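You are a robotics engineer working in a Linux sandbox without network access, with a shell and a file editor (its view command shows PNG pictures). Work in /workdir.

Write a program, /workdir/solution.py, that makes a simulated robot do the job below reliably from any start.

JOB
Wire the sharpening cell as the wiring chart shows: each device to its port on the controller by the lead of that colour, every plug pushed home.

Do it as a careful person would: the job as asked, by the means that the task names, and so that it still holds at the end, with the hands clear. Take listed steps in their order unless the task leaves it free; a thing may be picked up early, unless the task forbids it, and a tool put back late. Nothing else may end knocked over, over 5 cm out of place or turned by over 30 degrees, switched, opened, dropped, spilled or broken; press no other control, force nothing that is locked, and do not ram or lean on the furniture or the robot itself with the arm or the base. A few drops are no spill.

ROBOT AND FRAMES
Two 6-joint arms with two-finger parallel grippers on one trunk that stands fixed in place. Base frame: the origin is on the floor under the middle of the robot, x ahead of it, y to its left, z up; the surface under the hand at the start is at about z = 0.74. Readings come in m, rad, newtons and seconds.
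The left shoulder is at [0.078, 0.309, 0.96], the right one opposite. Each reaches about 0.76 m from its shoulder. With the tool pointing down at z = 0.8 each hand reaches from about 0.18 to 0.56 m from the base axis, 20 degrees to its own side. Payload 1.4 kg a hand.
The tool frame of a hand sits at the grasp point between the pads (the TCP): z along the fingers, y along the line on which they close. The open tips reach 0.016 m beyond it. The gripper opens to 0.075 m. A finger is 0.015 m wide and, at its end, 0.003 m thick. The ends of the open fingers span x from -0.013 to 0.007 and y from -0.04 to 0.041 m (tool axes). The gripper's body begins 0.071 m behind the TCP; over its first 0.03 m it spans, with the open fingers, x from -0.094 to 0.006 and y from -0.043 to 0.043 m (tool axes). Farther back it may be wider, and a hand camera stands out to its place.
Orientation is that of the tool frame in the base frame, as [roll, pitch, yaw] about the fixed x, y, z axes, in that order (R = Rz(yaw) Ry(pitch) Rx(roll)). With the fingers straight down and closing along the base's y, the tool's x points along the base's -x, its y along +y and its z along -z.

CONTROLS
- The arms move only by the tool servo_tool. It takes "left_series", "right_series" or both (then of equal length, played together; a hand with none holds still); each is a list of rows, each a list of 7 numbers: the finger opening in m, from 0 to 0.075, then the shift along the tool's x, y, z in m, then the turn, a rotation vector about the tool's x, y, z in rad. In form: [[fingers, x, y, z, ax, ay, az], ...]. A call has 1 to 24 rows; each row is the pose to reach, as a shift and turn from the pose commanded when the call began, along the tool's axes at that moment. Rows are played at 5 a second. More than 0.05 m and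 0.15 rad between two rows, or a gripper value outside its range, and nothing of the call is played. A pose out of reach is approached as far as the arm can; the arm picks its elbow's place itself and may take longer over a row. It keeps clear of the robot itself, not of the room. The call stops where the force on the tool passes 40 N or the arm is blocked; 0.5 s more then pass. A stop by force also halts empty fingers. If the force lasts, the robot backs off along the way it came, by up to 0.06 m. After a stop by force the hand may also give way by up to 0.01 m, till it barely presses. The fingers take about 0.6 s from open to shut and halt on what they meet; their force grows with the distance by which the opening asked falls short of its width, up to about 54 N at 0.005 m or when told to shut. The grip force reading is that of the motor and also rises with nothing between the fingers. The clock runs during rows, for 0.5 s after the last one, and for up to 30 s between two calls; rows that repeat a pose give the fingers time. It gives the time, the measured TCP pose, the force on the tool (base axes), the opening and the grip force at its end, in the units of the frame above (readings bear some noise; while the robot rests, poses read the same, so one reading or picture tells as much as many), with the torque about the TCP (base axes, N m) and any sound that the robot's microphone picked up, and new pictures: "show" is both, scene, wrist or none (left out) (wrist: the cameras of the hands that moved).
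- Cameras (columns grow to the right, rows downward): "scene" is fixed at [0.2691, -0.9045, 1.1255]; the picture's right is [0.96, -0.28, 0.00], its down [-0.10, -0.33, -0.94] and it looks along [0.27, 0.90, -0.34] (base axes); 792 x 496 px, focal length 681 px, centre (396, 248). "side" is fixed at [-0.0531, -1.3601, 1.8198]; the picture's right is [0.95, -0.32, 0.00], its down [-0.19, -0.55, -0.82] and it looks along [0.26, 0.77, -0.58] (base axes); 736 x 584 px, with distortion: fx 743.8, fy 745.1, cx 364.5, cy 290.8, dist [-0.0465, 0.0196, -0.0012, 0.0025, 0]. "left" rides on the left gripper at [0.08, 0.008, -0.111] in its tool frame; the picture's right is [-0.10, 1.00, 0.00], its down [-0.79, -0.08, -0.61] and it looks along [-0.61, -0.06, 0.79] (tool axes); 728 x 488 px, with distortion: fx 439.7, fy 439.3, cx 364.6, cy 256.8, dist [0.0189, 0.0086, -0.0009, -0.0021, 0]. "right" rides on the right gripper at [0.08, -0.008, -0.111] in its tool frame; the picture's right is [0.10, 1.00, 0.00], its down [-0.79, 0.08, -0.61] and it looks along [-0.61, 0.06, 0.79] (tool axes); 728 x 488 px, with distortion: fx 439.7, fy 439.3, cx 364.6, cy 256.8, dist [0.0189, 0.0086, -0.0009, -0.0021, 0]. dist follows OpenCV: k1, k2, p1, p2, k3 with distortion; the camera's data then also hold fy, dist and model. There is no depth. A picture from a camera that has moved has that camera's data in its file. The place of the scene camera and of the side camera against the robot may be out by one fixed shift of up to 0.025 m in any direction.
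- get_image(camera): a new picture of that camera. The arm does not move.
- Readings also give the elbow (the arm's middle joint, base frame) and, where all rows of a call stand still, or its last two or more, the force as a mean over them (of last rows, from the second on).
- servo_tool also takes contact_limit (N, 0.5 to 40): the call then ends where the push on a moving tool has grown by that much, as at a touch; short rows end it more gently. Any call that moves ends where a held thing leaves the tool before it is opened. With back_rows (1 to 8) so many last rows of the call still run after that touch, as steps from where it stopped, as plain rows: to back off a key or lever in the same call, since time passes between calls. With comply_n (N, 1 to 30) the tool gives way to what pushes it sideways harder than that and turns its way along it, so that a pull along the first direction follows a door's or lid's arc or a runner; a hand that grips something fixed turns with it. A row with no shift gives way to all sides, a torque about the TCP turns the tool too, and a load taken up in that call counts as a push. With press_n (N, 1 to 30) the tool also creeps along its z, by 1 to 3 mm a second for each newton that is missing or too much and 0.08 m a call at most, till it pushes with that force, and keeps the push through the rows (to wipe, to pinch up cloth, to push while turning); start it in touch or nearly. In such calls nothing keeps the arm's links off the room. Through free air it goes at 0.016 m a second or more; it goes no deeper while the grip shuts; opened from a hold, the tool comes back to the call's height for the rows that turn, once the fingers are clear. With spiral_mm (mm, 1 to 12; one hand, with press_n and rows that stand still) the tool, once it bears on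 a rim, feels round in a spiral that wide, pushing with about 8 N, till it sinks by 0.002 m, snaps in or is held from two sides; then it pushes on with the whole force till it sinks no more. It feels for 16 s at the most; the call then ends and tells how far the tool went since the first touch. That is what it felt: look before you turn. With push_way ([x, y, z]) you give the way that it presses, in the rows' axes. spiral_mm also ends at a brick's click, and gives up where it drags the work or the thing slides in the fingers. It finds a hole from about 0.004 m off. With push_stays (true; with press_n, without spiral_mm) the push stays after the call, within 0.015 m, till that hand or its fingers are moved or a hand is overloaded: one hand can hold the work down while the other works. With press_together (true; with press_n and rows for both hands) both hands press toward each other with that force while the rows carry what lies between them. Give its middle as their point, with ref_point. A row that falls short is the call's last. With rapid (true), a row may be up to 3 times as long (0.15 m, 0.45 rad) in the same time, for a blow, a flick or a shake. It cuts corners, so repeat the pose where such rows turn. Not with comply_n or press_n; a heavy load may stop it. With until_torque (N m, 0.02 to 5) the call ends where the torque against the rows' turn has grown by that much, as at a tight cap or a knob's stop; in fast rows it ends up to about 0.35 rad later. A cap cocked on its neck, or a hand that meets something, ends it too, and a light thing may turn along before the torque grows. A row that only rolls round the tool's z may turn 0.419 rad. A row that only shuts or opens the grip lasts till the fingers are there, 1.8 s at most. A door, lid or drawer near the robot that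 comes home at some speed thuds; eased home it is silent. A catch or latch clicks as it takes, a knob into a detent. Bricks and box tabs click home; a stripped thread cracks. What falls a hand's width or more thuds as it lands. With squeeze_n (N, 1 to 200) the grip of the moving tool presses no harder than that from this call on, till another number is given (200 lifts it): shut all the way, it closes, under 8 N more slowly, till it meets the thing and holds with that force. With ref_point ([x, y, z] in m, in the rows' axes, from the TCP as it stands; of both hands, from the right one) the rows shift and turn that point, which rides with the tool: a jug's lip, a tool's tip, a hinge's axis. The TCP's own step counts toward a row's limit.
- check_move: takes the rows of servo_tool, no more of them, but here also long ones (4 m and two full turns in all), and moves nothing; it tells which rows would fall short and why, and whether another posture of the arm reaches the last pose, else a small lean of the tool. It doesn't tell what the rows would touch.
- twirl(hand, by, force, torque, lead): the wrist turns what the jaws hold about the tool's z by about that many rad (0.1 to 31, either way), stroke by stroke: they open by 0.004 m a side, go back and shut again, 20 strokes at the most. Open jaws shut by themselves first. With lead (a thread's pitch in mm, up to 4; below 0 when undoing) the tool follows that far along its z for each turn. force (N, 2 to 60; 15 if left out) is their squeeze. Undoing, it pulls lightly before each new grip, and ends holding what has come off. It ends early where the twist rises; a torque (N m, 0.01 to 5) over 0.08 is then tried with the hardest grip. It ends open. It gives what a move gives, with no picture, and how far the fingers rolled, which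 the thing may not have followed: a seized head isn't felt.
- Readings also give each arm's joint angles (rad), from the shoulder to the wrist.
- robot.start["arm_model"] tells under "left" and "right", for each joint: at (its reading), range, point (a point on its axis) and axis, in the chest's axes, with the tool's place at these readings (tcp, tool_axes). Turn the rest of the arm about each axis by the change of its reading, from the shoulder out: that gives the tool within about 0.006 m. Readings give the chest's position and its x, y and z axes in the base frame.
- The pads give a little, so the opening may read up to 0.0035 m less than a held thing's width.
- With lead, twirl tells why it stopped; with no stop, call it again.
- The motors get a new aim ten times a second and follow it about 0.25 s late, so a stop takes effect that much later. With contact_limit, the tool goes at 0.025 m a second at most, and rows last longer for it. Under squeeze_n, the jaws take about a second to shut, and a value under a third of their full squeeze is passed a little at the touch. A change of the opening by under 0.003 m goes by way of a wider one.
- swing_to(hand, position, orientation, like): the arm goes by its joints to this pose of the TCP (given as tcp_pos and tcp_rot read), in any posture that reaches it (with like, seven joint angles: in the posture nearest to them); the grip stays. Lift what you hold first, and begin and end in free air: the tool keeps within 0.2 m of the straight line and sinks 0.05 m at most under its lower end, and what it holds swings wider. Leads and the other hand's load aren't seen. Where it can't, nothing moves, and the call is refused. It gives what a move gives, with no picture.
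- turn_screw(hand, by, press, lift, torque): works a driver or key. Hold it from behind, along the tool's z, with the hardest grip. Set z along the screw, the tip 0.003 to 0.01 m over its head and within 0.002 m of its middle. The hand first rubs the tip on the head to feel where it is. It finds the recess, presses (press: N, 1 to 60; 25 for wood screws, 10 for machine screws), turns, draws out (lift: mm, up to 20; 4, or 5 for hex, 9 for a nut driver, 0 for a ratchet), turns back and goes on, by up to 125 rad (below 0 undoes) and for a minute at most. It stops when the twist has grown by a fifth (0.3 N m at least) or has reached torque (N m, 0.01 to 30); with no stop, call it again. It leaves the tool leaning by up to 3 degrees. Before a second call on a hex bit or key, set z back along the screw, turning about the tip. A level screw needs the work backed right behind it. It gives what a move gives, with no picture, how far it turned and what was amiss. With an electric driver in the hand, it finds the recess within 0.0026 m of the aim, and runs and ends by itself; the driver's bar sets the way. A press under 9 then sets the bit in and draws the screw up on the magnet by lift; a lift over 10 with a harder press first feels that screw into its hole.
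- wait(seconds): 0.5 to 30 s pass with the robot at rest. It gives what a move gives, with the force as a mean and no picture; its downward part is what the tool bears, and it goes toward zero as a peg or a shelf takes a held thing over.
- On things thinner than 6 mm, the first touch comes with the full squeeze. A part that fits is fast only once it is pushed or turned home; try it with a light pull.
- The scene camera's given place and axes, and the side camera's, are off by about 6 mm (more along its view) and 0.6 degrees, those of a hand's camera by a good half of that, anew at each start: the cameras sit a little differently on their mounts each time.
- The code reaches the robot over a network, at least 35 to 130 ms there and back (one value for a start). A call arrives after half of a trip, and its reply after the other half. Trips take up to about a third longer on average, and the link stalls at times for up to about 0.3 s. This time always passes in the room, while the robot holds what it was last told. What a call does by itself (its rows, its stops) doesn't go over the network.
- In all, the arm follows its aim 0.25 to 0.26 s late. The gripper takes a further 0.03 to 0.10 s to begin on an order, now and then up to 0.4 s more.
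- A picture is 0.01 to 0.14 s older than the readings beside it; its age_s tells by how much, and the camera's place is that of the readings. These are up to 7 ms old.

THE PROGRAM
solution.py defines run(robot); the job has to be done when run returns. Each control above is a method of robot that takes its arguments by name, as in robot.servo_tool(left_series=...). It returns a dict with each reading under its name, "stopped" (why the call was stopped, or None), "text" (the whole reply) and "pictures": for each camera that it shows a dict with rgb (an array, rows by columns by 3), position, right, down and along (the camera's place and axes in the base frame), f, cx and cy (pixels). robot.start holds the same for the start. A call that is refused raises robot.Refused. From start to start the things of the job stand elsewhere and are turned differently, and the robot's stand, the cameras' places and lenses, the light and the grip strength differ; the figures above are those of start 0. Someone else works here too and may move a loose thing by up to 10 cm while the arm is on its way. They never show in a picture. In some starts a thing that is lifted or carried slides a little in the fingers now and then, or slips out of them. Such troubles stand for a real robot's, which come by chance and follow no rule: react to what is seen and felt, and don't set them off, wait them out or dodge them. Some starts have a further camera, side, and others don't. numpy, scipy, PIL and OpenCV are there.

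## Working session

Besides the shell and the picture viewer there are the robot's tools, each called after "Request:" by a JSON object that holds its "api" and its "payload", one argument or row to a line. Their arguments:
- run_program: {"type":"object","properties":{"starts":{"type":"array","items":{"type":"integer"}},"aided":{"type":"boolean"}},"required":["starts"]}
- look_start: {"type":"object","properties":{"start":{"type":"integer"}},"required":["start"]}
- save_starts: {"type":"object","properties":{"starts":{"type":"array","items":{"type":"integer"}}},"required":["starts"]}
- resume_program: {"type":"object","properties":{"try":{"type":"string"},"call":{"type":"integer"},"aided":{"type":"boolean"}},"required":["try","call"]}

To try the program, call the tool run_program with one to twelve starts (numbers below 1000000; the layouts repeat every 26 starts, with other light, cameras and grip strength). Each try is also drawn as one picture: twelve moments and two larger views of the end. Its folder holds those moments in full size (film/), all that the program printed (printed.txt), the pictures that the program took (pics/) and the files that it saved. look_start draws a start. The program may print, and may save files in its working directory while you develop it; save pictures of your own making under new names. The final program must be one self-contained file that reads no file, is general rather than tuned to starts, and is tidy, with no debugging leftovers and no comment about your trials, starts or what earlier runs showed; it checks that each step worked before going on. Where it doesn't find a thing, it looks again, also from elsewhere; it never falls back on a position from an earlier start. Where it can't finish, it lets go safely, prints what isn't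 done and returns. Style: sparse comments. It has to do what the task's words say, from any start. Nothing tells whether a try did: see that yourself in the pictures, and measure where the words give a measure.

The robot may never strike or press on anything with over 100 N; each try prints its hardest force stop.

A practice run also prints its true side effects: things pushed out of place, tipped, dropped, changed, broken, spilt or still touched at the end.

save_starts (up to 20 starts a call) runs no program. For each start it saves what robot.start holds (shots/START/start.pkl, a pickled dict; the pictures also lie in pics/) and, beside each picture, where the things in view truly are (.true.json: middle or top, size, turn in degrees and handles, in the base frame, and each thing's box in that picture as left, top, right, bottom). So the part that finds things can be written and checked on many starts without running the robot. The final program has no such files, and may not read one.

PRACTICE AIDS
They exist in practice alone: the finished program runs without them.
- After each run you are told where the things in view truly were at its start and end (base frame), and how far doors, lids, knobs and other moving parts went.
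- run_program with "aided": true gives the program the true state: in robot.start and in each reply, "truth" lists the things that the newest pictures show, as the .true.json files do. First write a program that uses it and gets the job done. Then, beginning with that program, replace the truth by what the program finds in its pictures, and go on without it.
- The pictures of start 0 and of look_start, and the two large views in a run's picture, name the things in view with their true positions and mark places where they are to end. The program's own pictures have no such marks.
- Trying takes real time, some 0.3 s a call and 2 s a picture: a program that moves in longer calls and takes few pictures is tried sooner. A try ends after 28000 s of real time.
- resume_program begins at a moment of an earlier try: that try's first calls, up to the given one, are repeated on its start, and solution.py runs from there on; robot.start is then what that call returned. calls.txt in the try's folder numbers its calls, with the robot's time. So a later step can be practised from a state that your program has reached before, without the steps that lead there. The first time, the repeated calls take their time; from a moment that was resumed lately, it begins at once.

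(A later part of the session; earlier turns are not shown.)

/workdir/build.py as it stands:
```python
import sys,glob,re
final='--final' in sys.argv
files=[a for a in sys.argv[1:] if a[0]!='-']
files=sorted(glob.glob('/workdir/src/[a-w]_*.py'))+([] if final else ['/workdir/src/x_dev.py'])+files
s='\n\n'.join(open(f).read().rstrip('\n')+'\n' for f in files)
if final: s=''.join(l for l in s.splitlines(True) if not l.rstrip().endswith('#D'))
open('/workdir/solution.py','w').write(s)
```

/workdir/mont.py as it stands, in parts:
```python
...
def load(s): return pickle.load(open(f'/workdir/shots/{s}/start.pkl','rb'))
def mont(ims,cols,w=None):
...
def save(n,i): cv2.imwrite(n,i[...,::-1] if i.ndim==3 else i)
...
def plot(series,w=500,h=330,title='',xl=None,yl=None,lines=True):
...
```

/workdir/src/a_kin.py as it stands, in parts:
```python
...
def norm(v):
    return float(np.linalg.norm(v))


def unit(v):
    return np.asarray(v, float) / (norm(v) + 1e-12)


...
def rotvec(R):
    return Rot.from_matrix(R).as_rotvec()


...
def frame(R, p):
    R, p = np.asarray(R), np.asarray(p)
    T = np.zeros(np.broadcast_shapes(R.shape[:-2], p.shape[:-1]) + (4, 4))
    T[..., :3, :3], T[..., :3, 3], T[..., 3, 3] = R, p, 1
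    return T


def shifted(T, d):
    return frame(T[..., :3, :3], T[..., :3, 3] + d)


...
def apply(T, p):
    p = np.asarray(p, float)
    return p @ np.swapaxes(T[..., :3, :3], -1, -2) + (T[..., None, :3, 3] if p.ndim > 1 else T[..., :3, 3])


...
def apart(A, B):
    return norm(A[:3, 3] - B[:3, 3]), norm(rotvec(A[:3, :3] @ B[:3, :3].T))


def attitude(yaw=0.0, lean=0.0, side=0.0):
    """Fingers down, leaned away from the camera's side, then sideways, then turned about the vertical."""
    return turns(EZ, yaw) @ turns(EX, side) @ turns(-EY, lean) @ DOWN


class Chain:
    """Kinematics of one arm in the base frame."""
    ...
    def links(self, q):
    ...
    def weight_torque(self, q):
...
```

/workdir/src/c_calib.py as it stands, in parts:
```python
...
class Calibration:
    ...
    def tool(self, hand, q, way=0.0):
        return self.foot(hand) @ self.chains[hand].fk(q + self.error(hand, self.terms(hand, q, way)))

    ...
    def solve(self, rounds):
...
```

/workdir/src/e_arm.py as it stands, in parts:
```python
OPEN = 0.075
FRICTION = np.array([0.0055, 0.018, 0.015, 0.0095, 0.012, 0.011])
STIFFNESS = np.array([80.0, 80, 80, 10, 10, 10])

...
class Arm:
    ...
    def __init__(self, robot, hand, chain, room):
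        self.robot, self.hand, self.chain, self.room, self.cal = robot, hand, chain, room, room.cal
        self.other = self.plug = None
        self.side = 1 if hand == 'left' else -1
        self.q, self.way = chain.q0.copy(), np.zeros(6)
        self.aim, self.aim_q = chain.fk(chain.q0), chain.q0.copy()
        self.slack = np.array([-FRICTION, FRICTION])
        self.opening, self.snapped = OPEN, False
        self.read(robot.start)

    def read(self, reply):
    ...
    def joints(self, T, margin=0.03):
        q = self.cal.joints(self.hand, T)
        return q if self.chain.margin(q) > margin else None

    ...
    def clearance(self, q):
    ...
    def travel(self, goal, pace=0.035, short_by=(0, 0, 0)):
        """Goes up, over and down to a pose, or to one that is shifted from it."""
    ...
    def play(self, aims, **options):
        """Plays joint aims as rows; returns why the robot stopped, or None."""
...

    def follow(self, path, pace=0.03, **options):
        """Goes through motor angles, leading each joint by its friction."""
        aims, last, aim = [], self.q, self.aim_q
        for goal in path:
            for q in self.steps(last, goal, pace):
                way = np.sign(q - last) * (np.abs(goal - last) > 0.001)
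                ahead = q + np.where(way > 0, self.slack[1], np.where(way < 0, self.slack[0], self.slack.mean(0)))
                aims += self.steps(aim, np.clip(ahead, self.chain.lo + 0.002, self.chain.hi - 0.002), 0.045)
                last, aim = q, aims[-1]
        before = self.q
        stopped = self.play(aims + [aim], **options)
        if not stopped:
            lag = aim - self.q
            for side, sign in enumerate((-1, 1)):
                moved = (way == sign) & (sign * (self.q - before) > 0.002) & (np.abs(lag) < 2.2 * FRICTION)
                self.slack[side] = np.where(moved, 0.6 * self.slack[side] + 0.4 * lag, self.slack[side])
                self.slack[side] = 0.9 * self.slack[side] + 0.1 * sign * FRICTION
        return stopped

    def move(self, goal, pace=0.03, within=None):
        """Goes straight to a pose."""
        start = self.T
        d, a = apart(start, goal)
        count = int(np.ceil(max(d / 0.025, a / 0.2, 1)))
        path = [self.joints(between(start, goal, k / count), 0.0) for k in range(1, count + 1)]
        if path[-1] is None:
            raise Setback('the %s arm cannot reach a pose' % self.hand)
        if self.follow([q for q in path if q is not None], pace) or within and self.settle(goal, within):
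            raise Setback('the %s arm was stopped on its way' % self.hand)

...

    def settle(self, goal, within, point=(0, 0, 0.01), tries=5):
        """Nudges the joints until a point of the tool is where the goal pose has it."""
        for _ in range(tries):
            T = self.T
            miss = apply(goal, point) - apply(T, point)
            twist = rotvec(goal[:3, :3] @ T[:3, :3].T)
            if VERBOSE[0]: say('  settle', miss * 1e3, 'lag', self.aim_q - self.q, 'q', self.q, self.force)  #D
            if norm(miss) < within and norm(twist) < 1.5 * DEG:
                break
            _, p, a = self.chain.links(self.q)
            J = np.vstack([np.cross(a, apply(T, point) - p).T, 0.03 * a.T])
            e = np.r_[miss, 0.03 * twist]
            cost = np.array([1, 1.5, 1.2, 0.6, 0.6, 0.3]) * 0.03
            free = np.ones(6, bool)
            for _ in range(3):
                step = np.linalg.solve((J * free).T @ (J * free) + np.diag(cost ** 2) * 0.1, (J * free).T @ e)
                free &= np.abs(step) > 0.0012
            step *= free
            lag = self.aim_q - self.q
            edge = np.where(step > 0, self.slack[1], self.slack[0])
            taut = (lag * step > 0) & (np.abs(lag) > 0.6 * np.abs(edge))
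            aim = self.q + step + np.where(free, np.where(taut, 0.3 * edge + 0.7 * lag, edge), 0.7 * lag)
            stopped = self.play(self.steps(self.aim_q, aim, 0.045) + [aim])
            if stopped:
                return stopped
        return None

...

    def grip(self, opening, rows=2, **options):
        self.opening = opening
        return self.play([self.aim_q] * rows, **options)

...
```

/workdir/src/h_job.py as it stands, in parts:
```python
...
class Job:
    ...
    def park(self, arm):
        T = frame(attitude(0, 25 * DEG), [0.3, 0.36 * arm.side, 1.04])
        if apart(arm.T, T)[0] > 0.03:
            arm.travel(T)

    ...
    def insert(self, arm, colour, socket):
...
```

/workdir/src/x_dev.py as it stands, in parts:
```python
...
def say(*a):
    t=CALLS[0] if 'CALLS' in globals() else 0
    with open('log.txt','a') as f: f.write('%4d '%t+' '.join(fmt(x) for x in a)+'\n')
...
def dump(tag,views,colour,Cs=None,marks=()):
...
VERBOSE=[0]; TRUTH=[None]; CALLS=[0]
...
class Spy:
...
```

Request:
{"api": "run_program", "payload": {
  "starts": [0,1,2,3,4,5,6,7]
}}

```text
start 0: the program ran to its end; ended at 323 s after 269 calls; force stops 0; side effects: none; picture: runs/025_start0/film.png
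truly, at the start (base frame, m): blue lead middle [0.611, 0.245, 0.742]; blue plug middle [0.493, 0.282, 0.745], turned -73.0 degrees; blue plug middle [0.534, 0.148, 0.745], turned -73.0 degrees; yellow lead middle [0.556, 0.051, 0.743]; yellow plug middle [0.448, 0.116, 0.746], turned -87.0 degrees; yellow plug middle [0.455, -0.023, 0.746], turned -87.0 degrees; green lead middle [0.557, -0.129, 0.743]; green plug middle [0.448, -0.066, 0.746], turned -86.0 degrees; green plug middle [0.457, -0.206, 0.746], turned -86.0 degrees; red lead middle [0.613, -0.397, 0.743]; red plug middle [0.544, -0.294, 0.746], turned -112.0 degrees; red plug middle [0.492, -0.424, 0.746], turned -112.0 degrees; door lever middle [0.039, 0.572, 1.021], turned to -0.0 degrees (shut 0.0, open 40.0)
truly, at the end (base frame, m): blue lead middle [0.611, 0.245, 0.742]; blue plug middle [0.493, 0.282, 0.745], turned -73.0 degrees; blue plug middle [0.534, 0.148, 0.745], turned -73.0 degrees; yellow lead middle [0.556, 0.051, 0.743]; yellow plug middle [0.448, 0.116, 0.746], turned -87.0 degrees; yellow plug middle [0.455, -0.023, 0.746], turned -87.0 degrees; green lead middle [0.557, -0.129, 0.743]; green plug middle [0.448, -0.066, 0.746], turned -86.0 degrees; green plug middle [0.457, -0.206, 0.746], turned -86.0 degrees; red lead middle [0.613, -0.397, 0.743]; red plug middle [0.544, -0.294, 0.746], turned -112.0 degrees; red plug middle [0.492, -0.424, 0.746], turned -112.0 degrees; wiring chart middle [0.741, -0.093, 0.888], turned -90.0 degrees; door lever middle [0.039, 0.572, 1.021], turned to -0.0 degrees (shut 0.0, open 40.0)
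truly, parts that move: door lever turns from 0 (shut) to 40 (open) degrees: -0 at the start, -0 to -0 on the way, -0 at the end

start 1: the program ran to its end; ended at 326 s after 271 calls; force stops 0; side effects: none; picture: runs/025_start1/film.png
truly, at the start (base frame, m): blue lead middle [0.682, 0.117, 0.743]; blue plug middle [0.593, 0.228, 0.745], turned -115.0 degrees; blue plug middle [0.588, 0.09, 0.746], turned -126.0 degrees; yellow lead middle [0.647, -0.003, 0.744]; yellow plug middle [0.525, 0.009, 0.746], turned -66.0 degrees; yellow plug middle [0.58, -0.111, 0.746], turned -60.0 degrees; green lead middle [0.71, -0.16, 0.744]; green plug middle [0.66, -0.027, 0.746], turned -124.0 degrees; green plug middle [0.599, -0.166, 0.746], turned -117.0 degrees; red lead middle [0.664, -0.338, 0.743]; red plug middle [0.557, -0.276, 0.746], turned -86.0 degrees; red plug middle [0.567, -0.416, 0.746], turned -86.0 degrees
truly, at the end (base frame, m): blue lead middle [0.682, 0.117, 0.743]; blue plug middle [0.593, 0.228, 0.745], turned -115.0 degrees; blue plug middle [0.588, 0.09, 0.746], turned -126.0 degrees; yellow lead middle [0.647, -0.003, 0.744]; yellow plug middle [0.525, 0.009, 0.746], turned -66.0 degrees; yellow plug middle [0.58, -0.111, 0.746], turned -60.0 degrees; green lead middle [0.71, -0.16, 0.744]; green plug middle [0.66, -0.027, 0.746], turned -124.0 degrees; green plug middle [0.599, -0.166, 0.746], turned -117.0 degrees; red lead middle [0.664, -0.338, 0.743]; red plug middle [0.557, -0.276, 0.746], turned -86.0 degrees; red plug middle [0.567, -0.416, 0.746], turned -86.0 degrees; door lever middle [0.139, 0.622, 1.021], turned to -0.0 degrees (shut 0.0, open 40.0)
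truly, parts that move: door lever turns from 0 (shut) to 40 (open) degrees: -0 at the start, -0 to -0 on the way, -0 at the end

start 2: the program ran to its end; ended at 308 s after 270 calls; force stops 0; side effects: none; picture: runs/025_start2/film.png
truly, at the start (base frame, m): blue lead middle [0.663, 0.201, 0.742]; blue plug middle [0.601, 0.308, 0.745], turned -116.0 degrees; blue plug middle [0.541, 0.182, 0.745], turned -116.0 degrees; yellow lead middle [0.703, 0.089, 0.745]; yellow plug middle [0.606, 0.106, 0.746], turned -78.0 degrees; yellow plug middle [0.634, -0.031, 0.746], turned -78.0 degrees; green lead middle [0.706, -0.071, 0.743]; green plug middle [0.604, 0.018, 0.746], turned -80.0 degrees; green plug middle [0.629, -0.12, 0.746], turned -80.0 degrees; red lead middle [0.711, -0.227, 0.743]; red plug middle [0.581, -0.181, 0.746], turned -60.0 degrees; red plug middle [0.651, -0.302, 0.746], turned -60.0 degrees
truly, at the end (base frame, m): blue lead middle [0.663, 0.201, 0.742]; blue plug middle [0.601, 0.308, 0.745], turned -116.0 degrees; blue plug middle [0.541, 0.182, 0.745], turned -116.0 degrees; yellow lead middle [0.703, 0.089, 0.745]; yellow plug middle [0.606, 0.106, 0.746], turned -78.0 degrees; yellow plug middle [0.634, -0.031, 0.746], turned -78.0 degrees; green lead middle [0.706, -0.071, 0.743]; green plug middle [0.604, 0.018, 0.746], turned -80.0 degrees; green plug middle [0.629, -0.12, 0.746], turned -80.0 degrees; red lead middle [0.711, -0.227, 0.743]; red plug middle [0.581, -0.181, 0.746], turned -60.0 degrees; red plug middle [0.651, -0.302, 0.746], turned -60.0 degrees; door lever middle [0.139, 0.672, 1.021], turned to -0.0 degrees (shut 0.0, open 40.0)
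truly, parts that move: door lever turns from 0 (shut) to 40 (open) degrees: -0 at the start, -0 to -0 on the way, -0 at the end; socket switch turns from -7 (shut) to 7 (open) degrees: -7 at the start, -7 to -7 on the way, -7 at the end; second socket switch turns from -7 (shut) to 7 (open) degrees: 7 at the start, 7 to 7 on the way, 7 at the end

start 3: the program crashed; ended at 293 s after 251 calls; force stops 0; side effects: none; picture: runs/025_start3/film.png
truly, at the start (base frame, m): blue lead middle [0.718, 0.242, 0.742]; blue plug middle [0.657, 0.339, 0.745], turned -119.0 degrees; blue plug middle [0.589, 0.217, 0.745], turned -119.0 degrees; yellow lead middle [0.702, 0.039, 0.744]; yellow plug middle [0.629, 0.082, 0.746], turned -101.0 degrees; yellow plug middle [0.602, -0.056, 0.746], turned -101.0 degrees; green lead middle [0.709, -0.053, 0.744]; green plug middle [0.589, 0.003, 0.746], turned -77.0 degrees; green plug middle [0.62, -0.133, 0.746], turned -79.0 degrees; red lead middle [0.66, -0.205, 0.743]; red plug middle [0.545, -0.156, 0.746], turned -81.0 degrees; red plug middle [0.573, -0.293, 0.746], turned -79.0 degrees
truly, at the end (base frame, m): blue lead middle [0.718, 0.242, 0.742]; blue plug middle [0.657, 0.339, 0.745], turned -119.0 degrees; blue plug middle [0.589, 0.217, 0.745], turned -119.0 degrees; yellow lead middle [0.702, 0.039, 0.744]; yellow plug middle [0.629, 0.082, 0.746], turned -101.0 degrees; yellow plug middle [0.602, -0.056, 0.746], turned -101.0 degrees; green lead middle [0.709, -0.053, 0.744]; green plug middle [0.589, 0.003, 0.746], turned -77.0 degrees; green plug middle [0.62, -0.133, 0.746], turned -79.0 degrees; red lead middle [0.66, -0.205, 0.743]; red plug middle [0.545, -0.156,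 0.746], turned -81.0 degrees; red plug middle [0.573, -0.293, 0.746], turned -79.0 degrees; door lever middle [0.139, 0.672, 1.021], turned to -0.0 degrees (shut 0.0, open 40.0); wiring chart middle [0.841, -0.008, 0.888], turned -90.0 degrees
truly, parts that move: door lever turns from 0 (shut) to 40 (open) degrees: -0 at the start, -0 to -0 on the way, -0 at the end
Traceback (most recent call last):
  File "solution.py", line 1605, in run
    arm.play([a,a]); R.append((arm.hand,'step',a.copy(),arm.q.copy(),arm.reply['time_s']))
    ~~~~~~~~^^^^^^^
  File "solution.py", line 801, in play
    reply = self.robot.servo_tool(**{self.hand + '_series': [[float(v) for v in row] for row in rows]},
Refused: row 1 steps farther than a row can; nothing moved

start 4: the program ran to its end; ended at 321 s after 267 calls; force stops 0; side effects: none; picture: runs/025_start4/film.png
truly, at the start (base frame, m): blue lead middle [0.632, 0.162, 0.743]; blue plug middle [0.542, 0.185, 0.745], turned -85.0 degrees; blue plug middle [0.555, 0.046, 0.745], turned -85.0 degrees; yellow lead middle [0.601, 0.022, 0.743]; yellow plug middle [0.495, 0.092, 0.746], turned -80.0 degrees; yellow plug middle [0.519, -0.046, 0.746], turned -80.0 degrees; green lead middle [0.6, -0.191, 0.745]; green plug middle [0.507, -0.137, 0.746], turned -95.0 degrees; green plug middle [0.495, -0.277, 0.746], turned -95.0 degrees; red lead middle [0.549, -0.27, 0.743]; red plug middle [0.464, -0.18, 0.746], turned -102.0 degrees; red plug middle [0.434, -0.317, 0.746], turned -102.0 degrees
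truly, at the end (base frame, m): blue lead middle [0.632, 0.162, 0.743]; blue plug middle [0.542, 0.185, 0.745], turned -85.0 degrees; blue plug middle [0.555, 0.046, 0.745], turned -85.0 degrees; yellow lead middle [0.601, 0.022, 0.743]; yellow plug middle [0.495, 0.092, 0.746], turned -80.0 degrees; yellow plug middle [0.519, -0.046, 0.746], turned -80.0 degrees; green lead middle [0.6, -0.191, 0.745]; green plug middle [0.507, -0.137, 0.746], turned -95.0 degrees; green plug middle [0.495, -0.277, 0.746], turned -95.0 degrees; red lead middle [0.549, -0.27, 0.743]; red plug middle [0.464, -0.18, 0.746], turned -102.0 degrees; red plug middle [0.434, -0.317, 0.746], turned -102.0 degrees; door lever middle [0.039, 0.572, 1.021], turned to -0.0 degrees (shut 0.0, open 40.0)
truly, parts that move: door lever turns from 0 (shut) to 40 (open) degrees: -0 at the start, -0 to -0 on the way, -0 at the end

start 5: the program ran to its end; ended at 303 s after 269 calls; force stops 0; side effects: none; picture: runs/025_start5/film.png
truly, at the start (base frame, m): blue lead middle [0.569, 0.379, 0.742]; blue plug middle [0.445, 0.387, 0.745], turned -59.0 degrees; blue plug middle [0.517, 0.267, 0.745], turned -59.0 degrees; yellow lead middle [0.634, 0.065, 0.743]; yellow plug middle [0.548, 0.157, 0.746], turned -103.0 degrees; yellow plug middle [0.516, 0.02, 0.746], turned -103.0 degrees; green lead middle [0.605, -0.12, 0.743]; green plug middle [0.512, -0.035, 0.746], turned -98.0 degrees; green plug middle [0.491, -0.174, 0.746], turned -99.0 degrees; red lead middle [0.686, -0.261, 0.743]; red plug middle [0.61, -0.143, 0.746], turned -94.0 degrees; red plug middle [0.601, -0.283, 0.746], turned -94.0 degrees
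truly, at the end (base frame, m): blue lead middle [0.569, 0.379, 0.742]; blue plug middle [0.445, 0.387, 0.745], turned -59.0 degrees; blue plug middle [0.517, 0.267, 0.745], turned -59.0 degrees; yellow lead middle [0.634, 0.065, 0.743]; yellow plug middle [0.548, 0.157, 0.746], turned -103.0 degrees; yellow plug middle [0.516, 0.02, 0.746], turned -103.0 degrees; green lead middle [0.605, -0.12, 0.743]; green plug middle [0.512, -0.035, 0.746], turned -98.0 degrees; green plug middle [0.491, -0.174, 0.746], turned -99.0 degrees; red lead middle [0.686, -0.261, 0.743]; red plug middle [0.61, -0.143, 0.746], turned -94.0 degrees; red plug middle [0.601, -0.283, 0.746], turned -94.0 degrees; wiring chart middle [0.789, -0.03, 0.888], turned -90.0 degrees

start 6: the program ran to its end; ended at 306 s after 271 calls; force stops 0; side effects: none; picture: runs/025_start6/film.png
truly, at the start (base frame, m): blue lead middle [0.688, 0.315, 0.742]; blue plug middle [0.566, 0.335, 0.745], turned -65.0 degrees; blue plug middle [0.625, 0.208, 0.745], turned -65.0 degrees; yellow lead middle [0.689, 0.074, 0.743]; yellow plug middle [0.564, 0.123, 0.746], turned -65.0 degrees; yellow plug middle [0.624, -0.004, 0.746], turned -65.0 degrees; green lead middle [0.702, -0.138, 0.743]; green plug middle [0.603, -0.082, 0.746], turned -89.0 degrees; green plug middle [0.606, -0.221, 0.746], turned -89.0 degrees; red lead middle [0.726, -0.224, 0.744]; red plug middle [0.628, -0.148, 0.746], turned -93.0 degrees; red plug middle [0.62, -0.288, 0.746], turned -93.0 degrees
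truly, at the end (base frame, m): blue lead middle [0.688, 0.315, 0.742]; blue plug middle [0.566, 0.335, 0.745], turned -65.0 degrees; blue plug middle [0.625, 0.208, 0.745], turned -65.0 degrees; yellow lead middle [0.689, 0.074, 0.743]; yellow plug middle [0.564, 0.123, 0.746], turned -65.0 degrees; yellow plug middle [0.624, -0.004, 0.746], turned -65.0 degrees; green lead middle [0.702, -0.138, 0.743]; green plug middle [0.603, -0.082, 0.746], turned -89.0 degrees; green plug middle [0.606, -0.221, 0.746], turned -89.0 degrees; red lead middle [0.726, -0.224, 0.744]; red plug middle [0.628, -0.148, 0.746], turned -93.0 degrees; red plug middle [0.62, -0.288, 0.746], turned -93.0 degrees; door lever middle [0.139, 0.622, 1.021], turned to -0.0 degrees (shut 0.0, open 40.0)
truly, parts that move: door lever turns from 0 (shut) to 40 (open) degrees: -0 at the start, -0 to -0 on the way, -0 at the end

start 7: the program ran to its end; ended at 338 s after 270 calls; force stops 0; side effects: none; picture: runs/025_start7/film.png
truly, at the start (base frame, m): blue lead middle [0.645, 0.294, 0.742]; blue plug middle [0.541, 0.363, 0.745], turned -89.0 degrees; blue plug middle [0.543, 0.223, 0.745], turned -89.0 degrees; yellow lead middle [0.643, 0.001, 0.744]; yellow plug middle [0.545, 0.037, 0.746], turned -87.0 degrees; yellow plug middle [0.553, -0.102, 0.746], turned -87.0 degrees; green lead middle [0.644, -0.133, 0.743]; green plug middle [0.579, -0.063, 0.746], turned -112.0 degrees; green plug middle [0.526, -0.192, 0.746], turned -112.0 degrees; red lead middle [0.706, -0.3, 0.744]; red plug middle [0.601, -0.232, 0.746], turned -88.0 degrees; red plug middle [0.605, -0.371, 0.746], turned -88.0 degrees
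truly, at the end (base frame, m): blue lead middle [0.645, 0.294, 0.742]; blue plug middle [0.541, 0.363, 0.745], turned -89.0 degrees; blue plug middle [0.543, 0.223, 0.745], turned -89.0 degrees; yellow lead middle [0.643, 0.001, 0.744]; yellow plug middle [0.545, 0.037, 0.746], turned -87.0 degrees; yellow plug middle [0.553, -0.102, 0.746], turned -87.0 degrees; green lead middle [0.644, -0.133, 0.743]; green plug middle [0.579, -0.063, 0.746], turned -112.0 degrees; green plug middle [0.526, -0.192, 0.746], turned -112.0 degrees; red lead middle [0.706, -0.3, 0.744]; red plug middle [0.601, -0.232, 0.746], turned -88.0 degrees; red plug middle [0.605, -0.371, 0.746], turned -88.0 degrees; door lever middle [0.089, 0.622, 1.021], turned to -0.0 degrees (shut 0.0, open 40.0)
truly, parts that move: door lever turns from 0 (shut) to 40 (open) degrees: -0 at the start, -0 to -0 on the way, -0 at the end
```

```bash
cd /workdir; cat > tmp/b4.py <<'E'
import sys; sys.path.insert(0,'/workdir')
from dev import *
D=[]
for s in (0,1,2,4,5,6,7):
    st=load(s); ch={h:Chain(st['arm_model'][h],np.array([0,0,.96])) for h in ('left','right')}
    R=pickle.load(open('/workdir/runs/025_start%d/R.pkl'%s,'rb')); n=0
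    for a,b in zip(R,R[1:]):
        if b[1]=='go': n+=1; continue
        D.append(dict(s=s,h=b[0],n=n,tag=b[1],a0=a[2],q0=a[3],a=b[2],q=b[3],tau=ch[b[0]].weight_torque(b[3])))
pickle.dump(D,open('/workdir/tmp/fr.pkl','wb'))
g=lambda k,D=D:np.array([d[k] for d in D])
S=[d for d in D if d['tag']=='step']; cmd=(g('a',S)-g('q0',S))*1e3; mv=(g('q',S)-g('q0',S))*1e3; tau=g('tau',S); lag=cmd-mv
ims=[]
for j in range(6):
    t=np.abs(tau[:,j]); lo=t<np.percentile(t,33); hi=t>np.percentile(t,67)
    ims.append(plot([(cmd[m,j],mv[m,j]) for m in (lo,hi)],title='j%d move vs cmd (red low load %.1f, green high %.1f)'%(j,t[lo].mean(),t[hi].mean()),lines=False))
for j in range(6):
    m=np.abs(mv[:,j])>4
    ims.append(plot([(tau[m&(g('s',S)==s),j] if j not in(0,) else g('s',S)[m&(g('s',S)==s)],lag[m&(g('s',S)==s),j]) for s in (0,1,2,4,5,6,7)],title='j%d lag vs tau by start'%j,lines=False))
save('/workdir/tmp/a.png',mont(ims,3))
W=[d for d in D if d['tag']=='wait']; print('wait creep rms',np.std(g('q',W)-g('q0',W),0)*1e3)
E
python3 tmp/b4.py
```

```text
/workdir/tmp/b4.py:16: RuntimeWarning: Mean of empty slice.
  ims.append(plot([(cmd[m,j],mv[m,j]) for m in (lo,hi)],title='j%d move vs cmd (red low load %.1f, green high %.1f)'%(j,t[lo].mean(),t[hi].mean()),lines=False))
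numpy/_core/_methods.py:144: RuntimeWarning: invalid value encountered in scalar divide
  ret = ret.dtype.type(ret / rcount)
Traceback (most recent call last):
  File "/workdir/tmp/b4.py", line 16, in <module>
    ims.append(plot([(cmd[m,j],mv[m,j]) for m in (lo,hi)],title='j%d move vs cmd (red low load %.1f, green high %.1f)'%(j,t[lo].mean(),t[hi].mean()),lines=False))
               ~~~~^^^^^^^^^^^^^^^^^^^^^^^^^^^^^^^^^^^^^^^^^^^^^^^^^^^^^^^^^^^^^^^^^^^^^^^^^^^^^^^^^^^^^^^^^^^^^^^^^^^^^^^^^^^^^^^^^^^^^^^^^^^^^^^^^^^^^^^^^^^^^^
  File "/workdir/mont.py", line 23, in plot
    x0,x1=xl or (X.min(),X.max());y0,y1=yl or (Y.min(),Y.max())
                 ~~~~~^^
ValueError: zero-size array to reduction operation minimum which has no identity
```

```bash
cd /workdir; sed -i 's/lo=t<np.percentile(t,33); hi=t>np.percentile(t,67)/lo=t<=np.percentile(t,33); hi=t>=np.percentile(t,67)/' tmp/b4.py; python3 tmp/b4.py
```

```text
wait creep rms [0.4111 0.5306 0.8126 1.175  0.935  0.8402]
```

View /workdir/tmp/a.png

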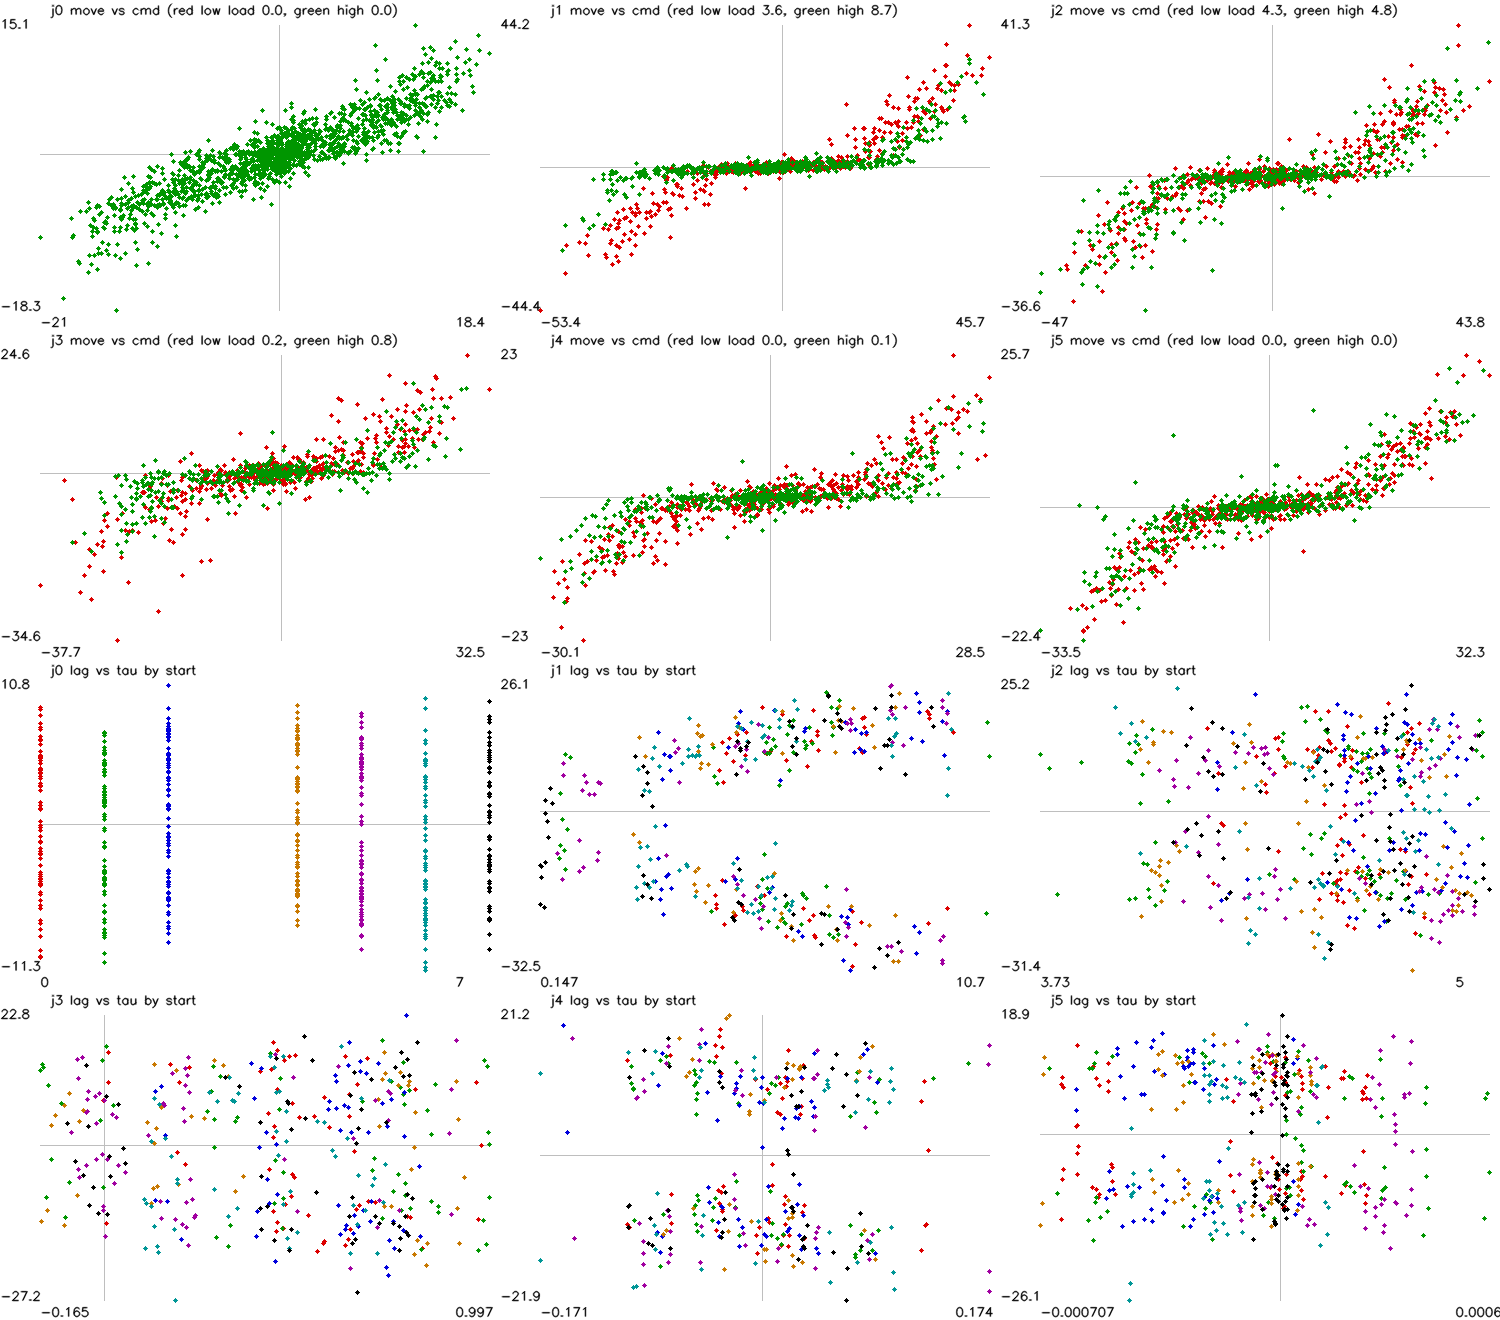

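```bash
cd /workdir; cat > tmp/b5.py <<'E'
import sys; sys.path.insert(0,'/workdir')
from dev import *
from scipy.optimize import least_squares
np.set_printoptions(precision=2,suppress=True,linewidth=200)
D=pickle.load(open('/workdir/tmp/fr.pkl','rb')); S=[d for d in D if d['tag']=='step']
g=lambda k:np.array([d[k] for d in S])
cmd=(g('a')-g('q0'))*1e3; mv=(g('q')-g('q0'))*1e3; tau=g('tau'); da=(g('a')-g('a0'))*1e3; q=g('q'); lag0=(g('a0')-g('q0'))*1e3
pid=np.unique([(d['s'],d['h']=='left',d['n']) for d in S],axis=0,return_inverse=True)[1].ravel()
aid=np.unique([(d['s'],d['h']=='left') for d in S],axis=0,return_inverse=True)[1].ravel()
def soft(x,w=2.): return .5*(x+np.sqrt(x*x+w*w))
for j in range(6):
    def model(p,cross=False,off=None,wid=None):
        c=cmd[:,j]+p[0]*da[:,j]
        if cross: c=c+np.delete(da,j,1)@p[8:13]+np.delete(mv,j,1)@p[13:18]
        if off is not None: c=c+off
        t=np.abs(tau[:,j]); w=0 if wid is None else wid
        return p[1]*da[:,j]+p[6]*(soft(c-p[2]-p[3]*t-w)-soft(-c-p[4]-p[5]*t-w))+p[7]*cmd[:,j]
    p0=np.r_[0,0,10,0,10,0,1,0.,np.zeros(10)]
    f=lambda r:np.r_[r]
    A=least_squares(lambda p:np.r_[model(p)-mv[:,j],1e-2*(p-p0)],p0); B=least_squares(lambda p:np.r_[model(p,True)-mv[:,j],1e-2*(p-p0)],A.x)
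    m=np.abs(mv[:,j])>3
    out=[np.std((model(A.x)-mv[:,j])[m]),np.std((model(B.x,True)-mv[:,j])[m])]
    for ids in (aid,pid):
        n=ids.max()+1
        C=least_squares(lambda p:np.r_[model(p[:18],True,p[18:18+n][ids],p[18+n:][ids])-mv[:,j],1e-2*(p[:18]-p0),.4*p[18:]],np.r_[B.x,np.zeros(2*n)])
        p=C.x; out+=[np.std((model(p[:18],True,p[18:18+n][ids],p[18+n:][ids])-mv[:,j])[m]),p[18:18+n].std(),p[18+n:].std()]
    print(j,'A',A.x[:8],'\n  cross',B.x[8:13],B.x[13:],'\n  rms A,B | arm(rms,off,wid) | posture',np.array(out))
    if j in(1,2,3):
        e=(model(p[:18],True,p[18:18+n][ids],p[18+n:][ids])-mv[:,j])
        print('   rms by elbow',[round(float(np.std(e[m&(q[:,2]>a)&(q[:,2]<b)])),1) for a,b in((.7,1.2),(1.2,1.6),(1.6,2),(2,3))])
E
python3 tmp/b5.py
```

```text
0 A [-0.28  0.28  6.92 -0.    7.65  0.    0.65  0.12] 
  cross [ 0.02  0.01  0.01 -0.09 -0.02] [-0.06  0.01 -0.    0.36  0.2 ] 
  rms A,B | arm(rms,off,wid) | posture [1.95 1.84 1.72 1.19 1.24 1.46 1.48 1.36]
1 A [-0.02  0.04  6.86  1.71  8.67  2.48  1.02  0.02] 
  cross [-0.02  0.04 -0.04  0.01 -0.03] [ 0.01 -0.1   0.07 -0.13  0.08] 
  rms A,B | arm(rms,off,wid) | posture [4.02 3.9  3.67 1.27 0.62 2.89 2.44 1.58]
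   rms by elbow [2.9, 2.9, 2.8, 2.9]
2 A [ 0.07  0.02  6.22  1.89 10.1   1.76  0.8   0.09] 
  cross [0.04 0.05 0.1  0.   0.03] [-0.04 -0.11 -0.33 -0.08 -0.07] 
  rms A,B | arm(rms,off,wid) | posture [5.54 5.37 5.16 1.86 0.92 4.14 5.04 2.38]
   rms by elbow [5.9, 4.4, 3.9, 2.9]
3 A [ 0.15 -0.05  4.66 13.47  6.75 16.59  0.51  0.14] 
  cross [-0.03 -0.07  0.1   0.02  0.03] [-0.03  0.12 -0.32  0.04 -0.05] 
  rms A,B | arm(rms,off,wid) | posture [4.6  4.46 4.29 2.92 2.57 3.66 3.26 2.39]
   rms by elbow [4.2, 3.6, 3.3, 3.7]
4 A [-0.02  0.01  9.39 49.39  9.32 54.67  0.73  0.07] 
  cross [-0.37  0.02 -0.   -0.01 -0.01] [ 0.95 -0.03  0.01  0.05  0.03] 
  rms A,B | arm(rms,off,wid) | posture [3.17 2.9  2.63 0.81 1.61 2.06 1.89 1.89]
5 A [  0.05  -0.    11.6  -33.92  12.55 284.7    0.7    0.15] 
  cross [-0.27 -0.    0.01 -0.04 -0.04] [0.67 0.02 0.   0.06 0.11] 
  rms A,B | arm(rms,off,wid) | posture [3.29 3.16 2.85 1.39 1.77 2.5  2.5  2.03]
```

```bash
cd /workdir; cat > tmp/b6.py <<'E'
exec(open('/workdir/tmp/b5.py').read().split('def soft')[0])
M=np.linspace(-80,80,641)
for j in range(6):
    t=np.abs(tau[:,j])*(j in(1,2,3,4))
    def model(p):
        c=cmd[:,j]; e=np.where(c>0,p[0]+p[1]*t,p[2]+p[3]*t)
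        F=M[None]+np.abs(e)[:,None]*np.tanh(M[None]/abs(p[4]))
        return np.array([np.interp(x,f,M) for x,f in zip(c,F)])
    p0=np.array([8,0,8,0,2.]); A=least_squares(lambda p:np.r_[model(p)-mv[:,j],1e-2*(p-p0)],p0)
    e=model(A.x)-mv[:,j]; mm=np.abs(model(A.x))
    print(j,A.x,'rms by size',[round(float(np.std(e[(mm>a)&(mm<=b)])),1) for a,b in((0,1),(1,2),(2,4),(4,8),(8,40))])
E
python3 tmp/b6.py
```

```text
0 [6.83 0.   7.37 0.   5.12] rms by size [1.6, 1.5, 1.9, 2.3, 2.4]
1 [5.55 1.7  7.38 2.43 1.14] rms by size [1.0, 1.5, 2.4, 3.5, 4.3]
2 [4.67 1.77 8.8  1.55 1.82] rms by size [1.4, 3.3, 3.3, 4.6, 6.1]
3 [ 8.84  8.37 10.19 12.62  3.22] rms by size [1.7, 2.4, 3.5, 4.5, 5.7]
4 [10.93 41.75 11.01 45.32  1.87] rms by size [1.1, 1.5, 2.6, 3.1, 3.7]
5 [10.42  0.   11.16  0.    2.03] rms by size [1.3, 1.9, 2.4, 3.4, 3.6]
```

```bash
cd /workdir; rm -rf old/src_021; cp -r src old/src_021; rm src/y_*.py; python3 - <<'E'
import re
p='src/e_arm.py'; s=open(p).read()
s=s.replace('''FRICTION = np.array([0.0055, 0.018, 0.015, 0.0095, 0.012, 0.011])
''','''# How far a joint's aim must lead it before it moves, backward and forward: unloaded, and per N m of load.
FRICTION = np.array([[-6.5, -7.5, -9.0, -9.5, -11.0, -11.0], [6.0, 5.8, 5.0, 8.0, 11.0, 10.5]]) / 1000
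LOAD_FRICTION = np.array([[0, -2.4, -1.6, -12.0, -45.0, 0], [0, 1.7, 1.8, 8.5, 42.0, 0]]) / 1000
JITTER = np.array([0.0015, 0.0028, 0.0038, 0.003, 0.0022, 0.0022])
SUBSETS = np.array([[k >> j & 1 for j in range(6)] for k in range(1, 64)])
''')
s=s.replace("        self.slack = np.array([-FRICTION, FRICTION])\n","        self.grit = np.ones((2, 6))\n")
a=s.index('    def follow('); b=s.index('    def move(')
s=s[:a]+'''    def slack(self, q):
        return (FRICTION + LOAD_FRICTION * np.abs(self.chain.weight_torque(q))) * self.grit

    def lead(self, q, step):
        """How far the aims must lie beyond q + step for the joints to make that step."""
        back, forth = self.slack(q)
        return np.where(step > 0, forth, -back) * np.tanh(step / (0.7 * JITTER))

    def learn_friction(self, before, step):
        lag, moved = self.aim_q - self.q, (self.q - before) * np.sign(step)
        for side, edge in enumerate(self.slack(self.q)):
            telling = (step * edge > 0) & ((moved > 0.003) | (lag / edge > 1))
            self.grit[side] = np.clip(self.grit[side] * np.where(telling, 0.5 + 0.5 * lag / edge, 1), 0.5, 1.6)

    def follow(self, path, pace=0.03, **options):
        """Goes through motor angles, leading each joint by its friction."""
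        aims, last, aim = [], self.q, self.aim_q
        self.grit += (1 - self.grit) * min(0.2 + 2 * norm(path[-1] - last), 0.8)
        for goal in path:
            step = goal - last
            for q in self.steps(last, goal, pace):
                ahead = np.clip(q + self.lead(q, step), self.chain.lo + 0.002, self.chain.hi - 0.002)
                aims += self.steps(aim, ahead, 0.045)
                last, aim = q, aims[-1]
        before = self.q
        stopped = self.play(aims + [aim], **options)
        if not stopped:
            self.learn_friction(before, step * (np.abs(step) > 0.004))
        return stopped

'''+s[b:]
a=s.index('    def settle('); b=s.index('    def grip(')
s=s[:a]+'''    def settle(self, goal, within, point=(0, 0, 0.01), tries=7):
        """Nudges the joints until a point of the tool is where the goal pose has it, within so much along each axis."""
        scale = 1 / np.r_[within * np.ones(3), [0.04] * 3]
        for _ in range(tries):
            T = self.T
            e = np.r_[apply(goal, point) - apply(T, point), rotvec(goal[:3, :3] @ T[:3, :3].T)] * scale
            if VERBOSE[0]: say('  settle', e / scale * 1e3, 'lag', (self.aim_q - self.q) * 1e3)  #D
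            if norm(e) < 1:
                break
            _, p, a = self.chain.links(self.q)
            J = np.vstack([np.cross(a, apply(T, point) - p).T, a.T]) * scale[:, None] * SUBSETS[:, None]
            Jt = np.swapaxes(J, 1, 2)
            steps = np.linalg.solve(Jt @ J + np.eye(6) * 30, (Jt @ e)[..., None])
            jitter = np.minimum(JITTER, 0.6 * np.abs(steps[..., 0]) + 0.3 * JITTER)
            expected = ((J @ steps)[..., 0] - e) ** 2 + ((J * jitter[:, None]) ** 2).sum(2)
            step = 0.9 * steps[expected.sum(1).argmin(), :, 0]
            before, slack = self.q, self.slack(self.q)
            aim = before + np.where(step != 0, step + self.lead(before, step), np.clip(self.aim_q - before, *0.6 * slack))
            stopped = self.play(self.steps(self.aim_q, aim, 0.045) + [aim])
            if stopped:
                return stopped
            self.learn_friction(before, step)
        return None

    def press(self, force, point, ahead=0.002):
        """Bears straight down with a point of the tool."""
        T, p, a = self.chain.links(self.q)
        J = np.vstack([np.cross(a, apply(T, point) - p).T, a.T])
        step = np.linalg.solve(J, [0, 0, -ahead, 0, 0, 0])
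        aim = self.q + step + self.lead(self.q, step) - J[2] * force / STIFFNESS
        return self.play(self.steps(self.aim_q, aim, 0.008) + [aim] * 2)

'''+s[b:]
open(p,'w').write(s)
E
cat > tmp/y_4.py <<'E'
def run(robot):
    robot=Spy(robot); job=Job(robot); R=[]; seed=int(abs(robot.start['left_tcp_pos'][0])*1e4); rng=np.random.default_rng(seed)
    job.cal.place=np.array([.36,.0]); pt=np.array([0,0,.01])
    for arm in job.arms:
        job.park(arm.other); job.park(arm); n=0
        while n<5:
            T=frame(attitude(rng.uniform(-1.3,1.3),rng.uniform(-.3,1.2),rng.uniform(-.6,.6)),[rng.uniform(.35,.62),arm.side*rng.uniform(-.2,.35),rng.uniform(.92,.98)])
            q=arm.joints(T,.15)
            if q is None or not .8<q[2]<2 or arm.clearance(q[None])[0]<.04: continue
            try:
                arm.travel(T); n+=1
                for k in range(6):
                    G=shifted(T,unit(rng.normal(size=3))*.008); arm.move(G,.005)
                    within=np.array([.0015]*3 if k%2 else [.0007,.0007,.003]); E=[(apply(G,pt)-apply(arm.T,pt))*1e3]
                    for _ in range(7):
                        c=CALLS[0]; arm.settle(G,within,tries=1)
                        if c==CALLS[0]: break
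                        E.append((apply(G,pt)-apply(arm.T,pt))*1e3)
                    R.append((k%2,q,np.array(E),apart(G,arm.T)[1],arm.grit.copy()))
            except Setback: continue
    pickle.dump(R,open('R.pkl','wb'))
E
cat > tmp/b7.py <<'E'
import sys,glob,pickle,numpy as np
np.set_printoptions(precision=2,suppress=True,linewidth=200)
R=sum([pickle.load(open(f,'rb')) for f in glob.glob('/workdir/runs/%s_start*/R.pkl'%sys.argv[1])],[])
for kind in (1,0):
  for lo,hi in((.8,1.1),(1.1,1.4),(1.4,2)):
    r=[x for x in R if x[0]==kind and lo<x[1][2]<hi]; n=np.array([len(x[2])-1 for x in r]); d=3 if kind else 2
    print(kind,lo,len(r),'first',np.percentile([np.linalg.norm(x[2][0]) for x in r],[50,90,100]),'calls',np.bincount(n,minlength=8),'final',np.percentile([np.linalg.norm(x[2][-1][:d]) for x in r],[50,90,100]),'twist',np.percentile([x[3]*57.3 for x in r],[50,100]))
print(np.mean([x[4] for x in R],0))
E
python3 build.py tmp/y_4.py
```

```text
(no output)
```

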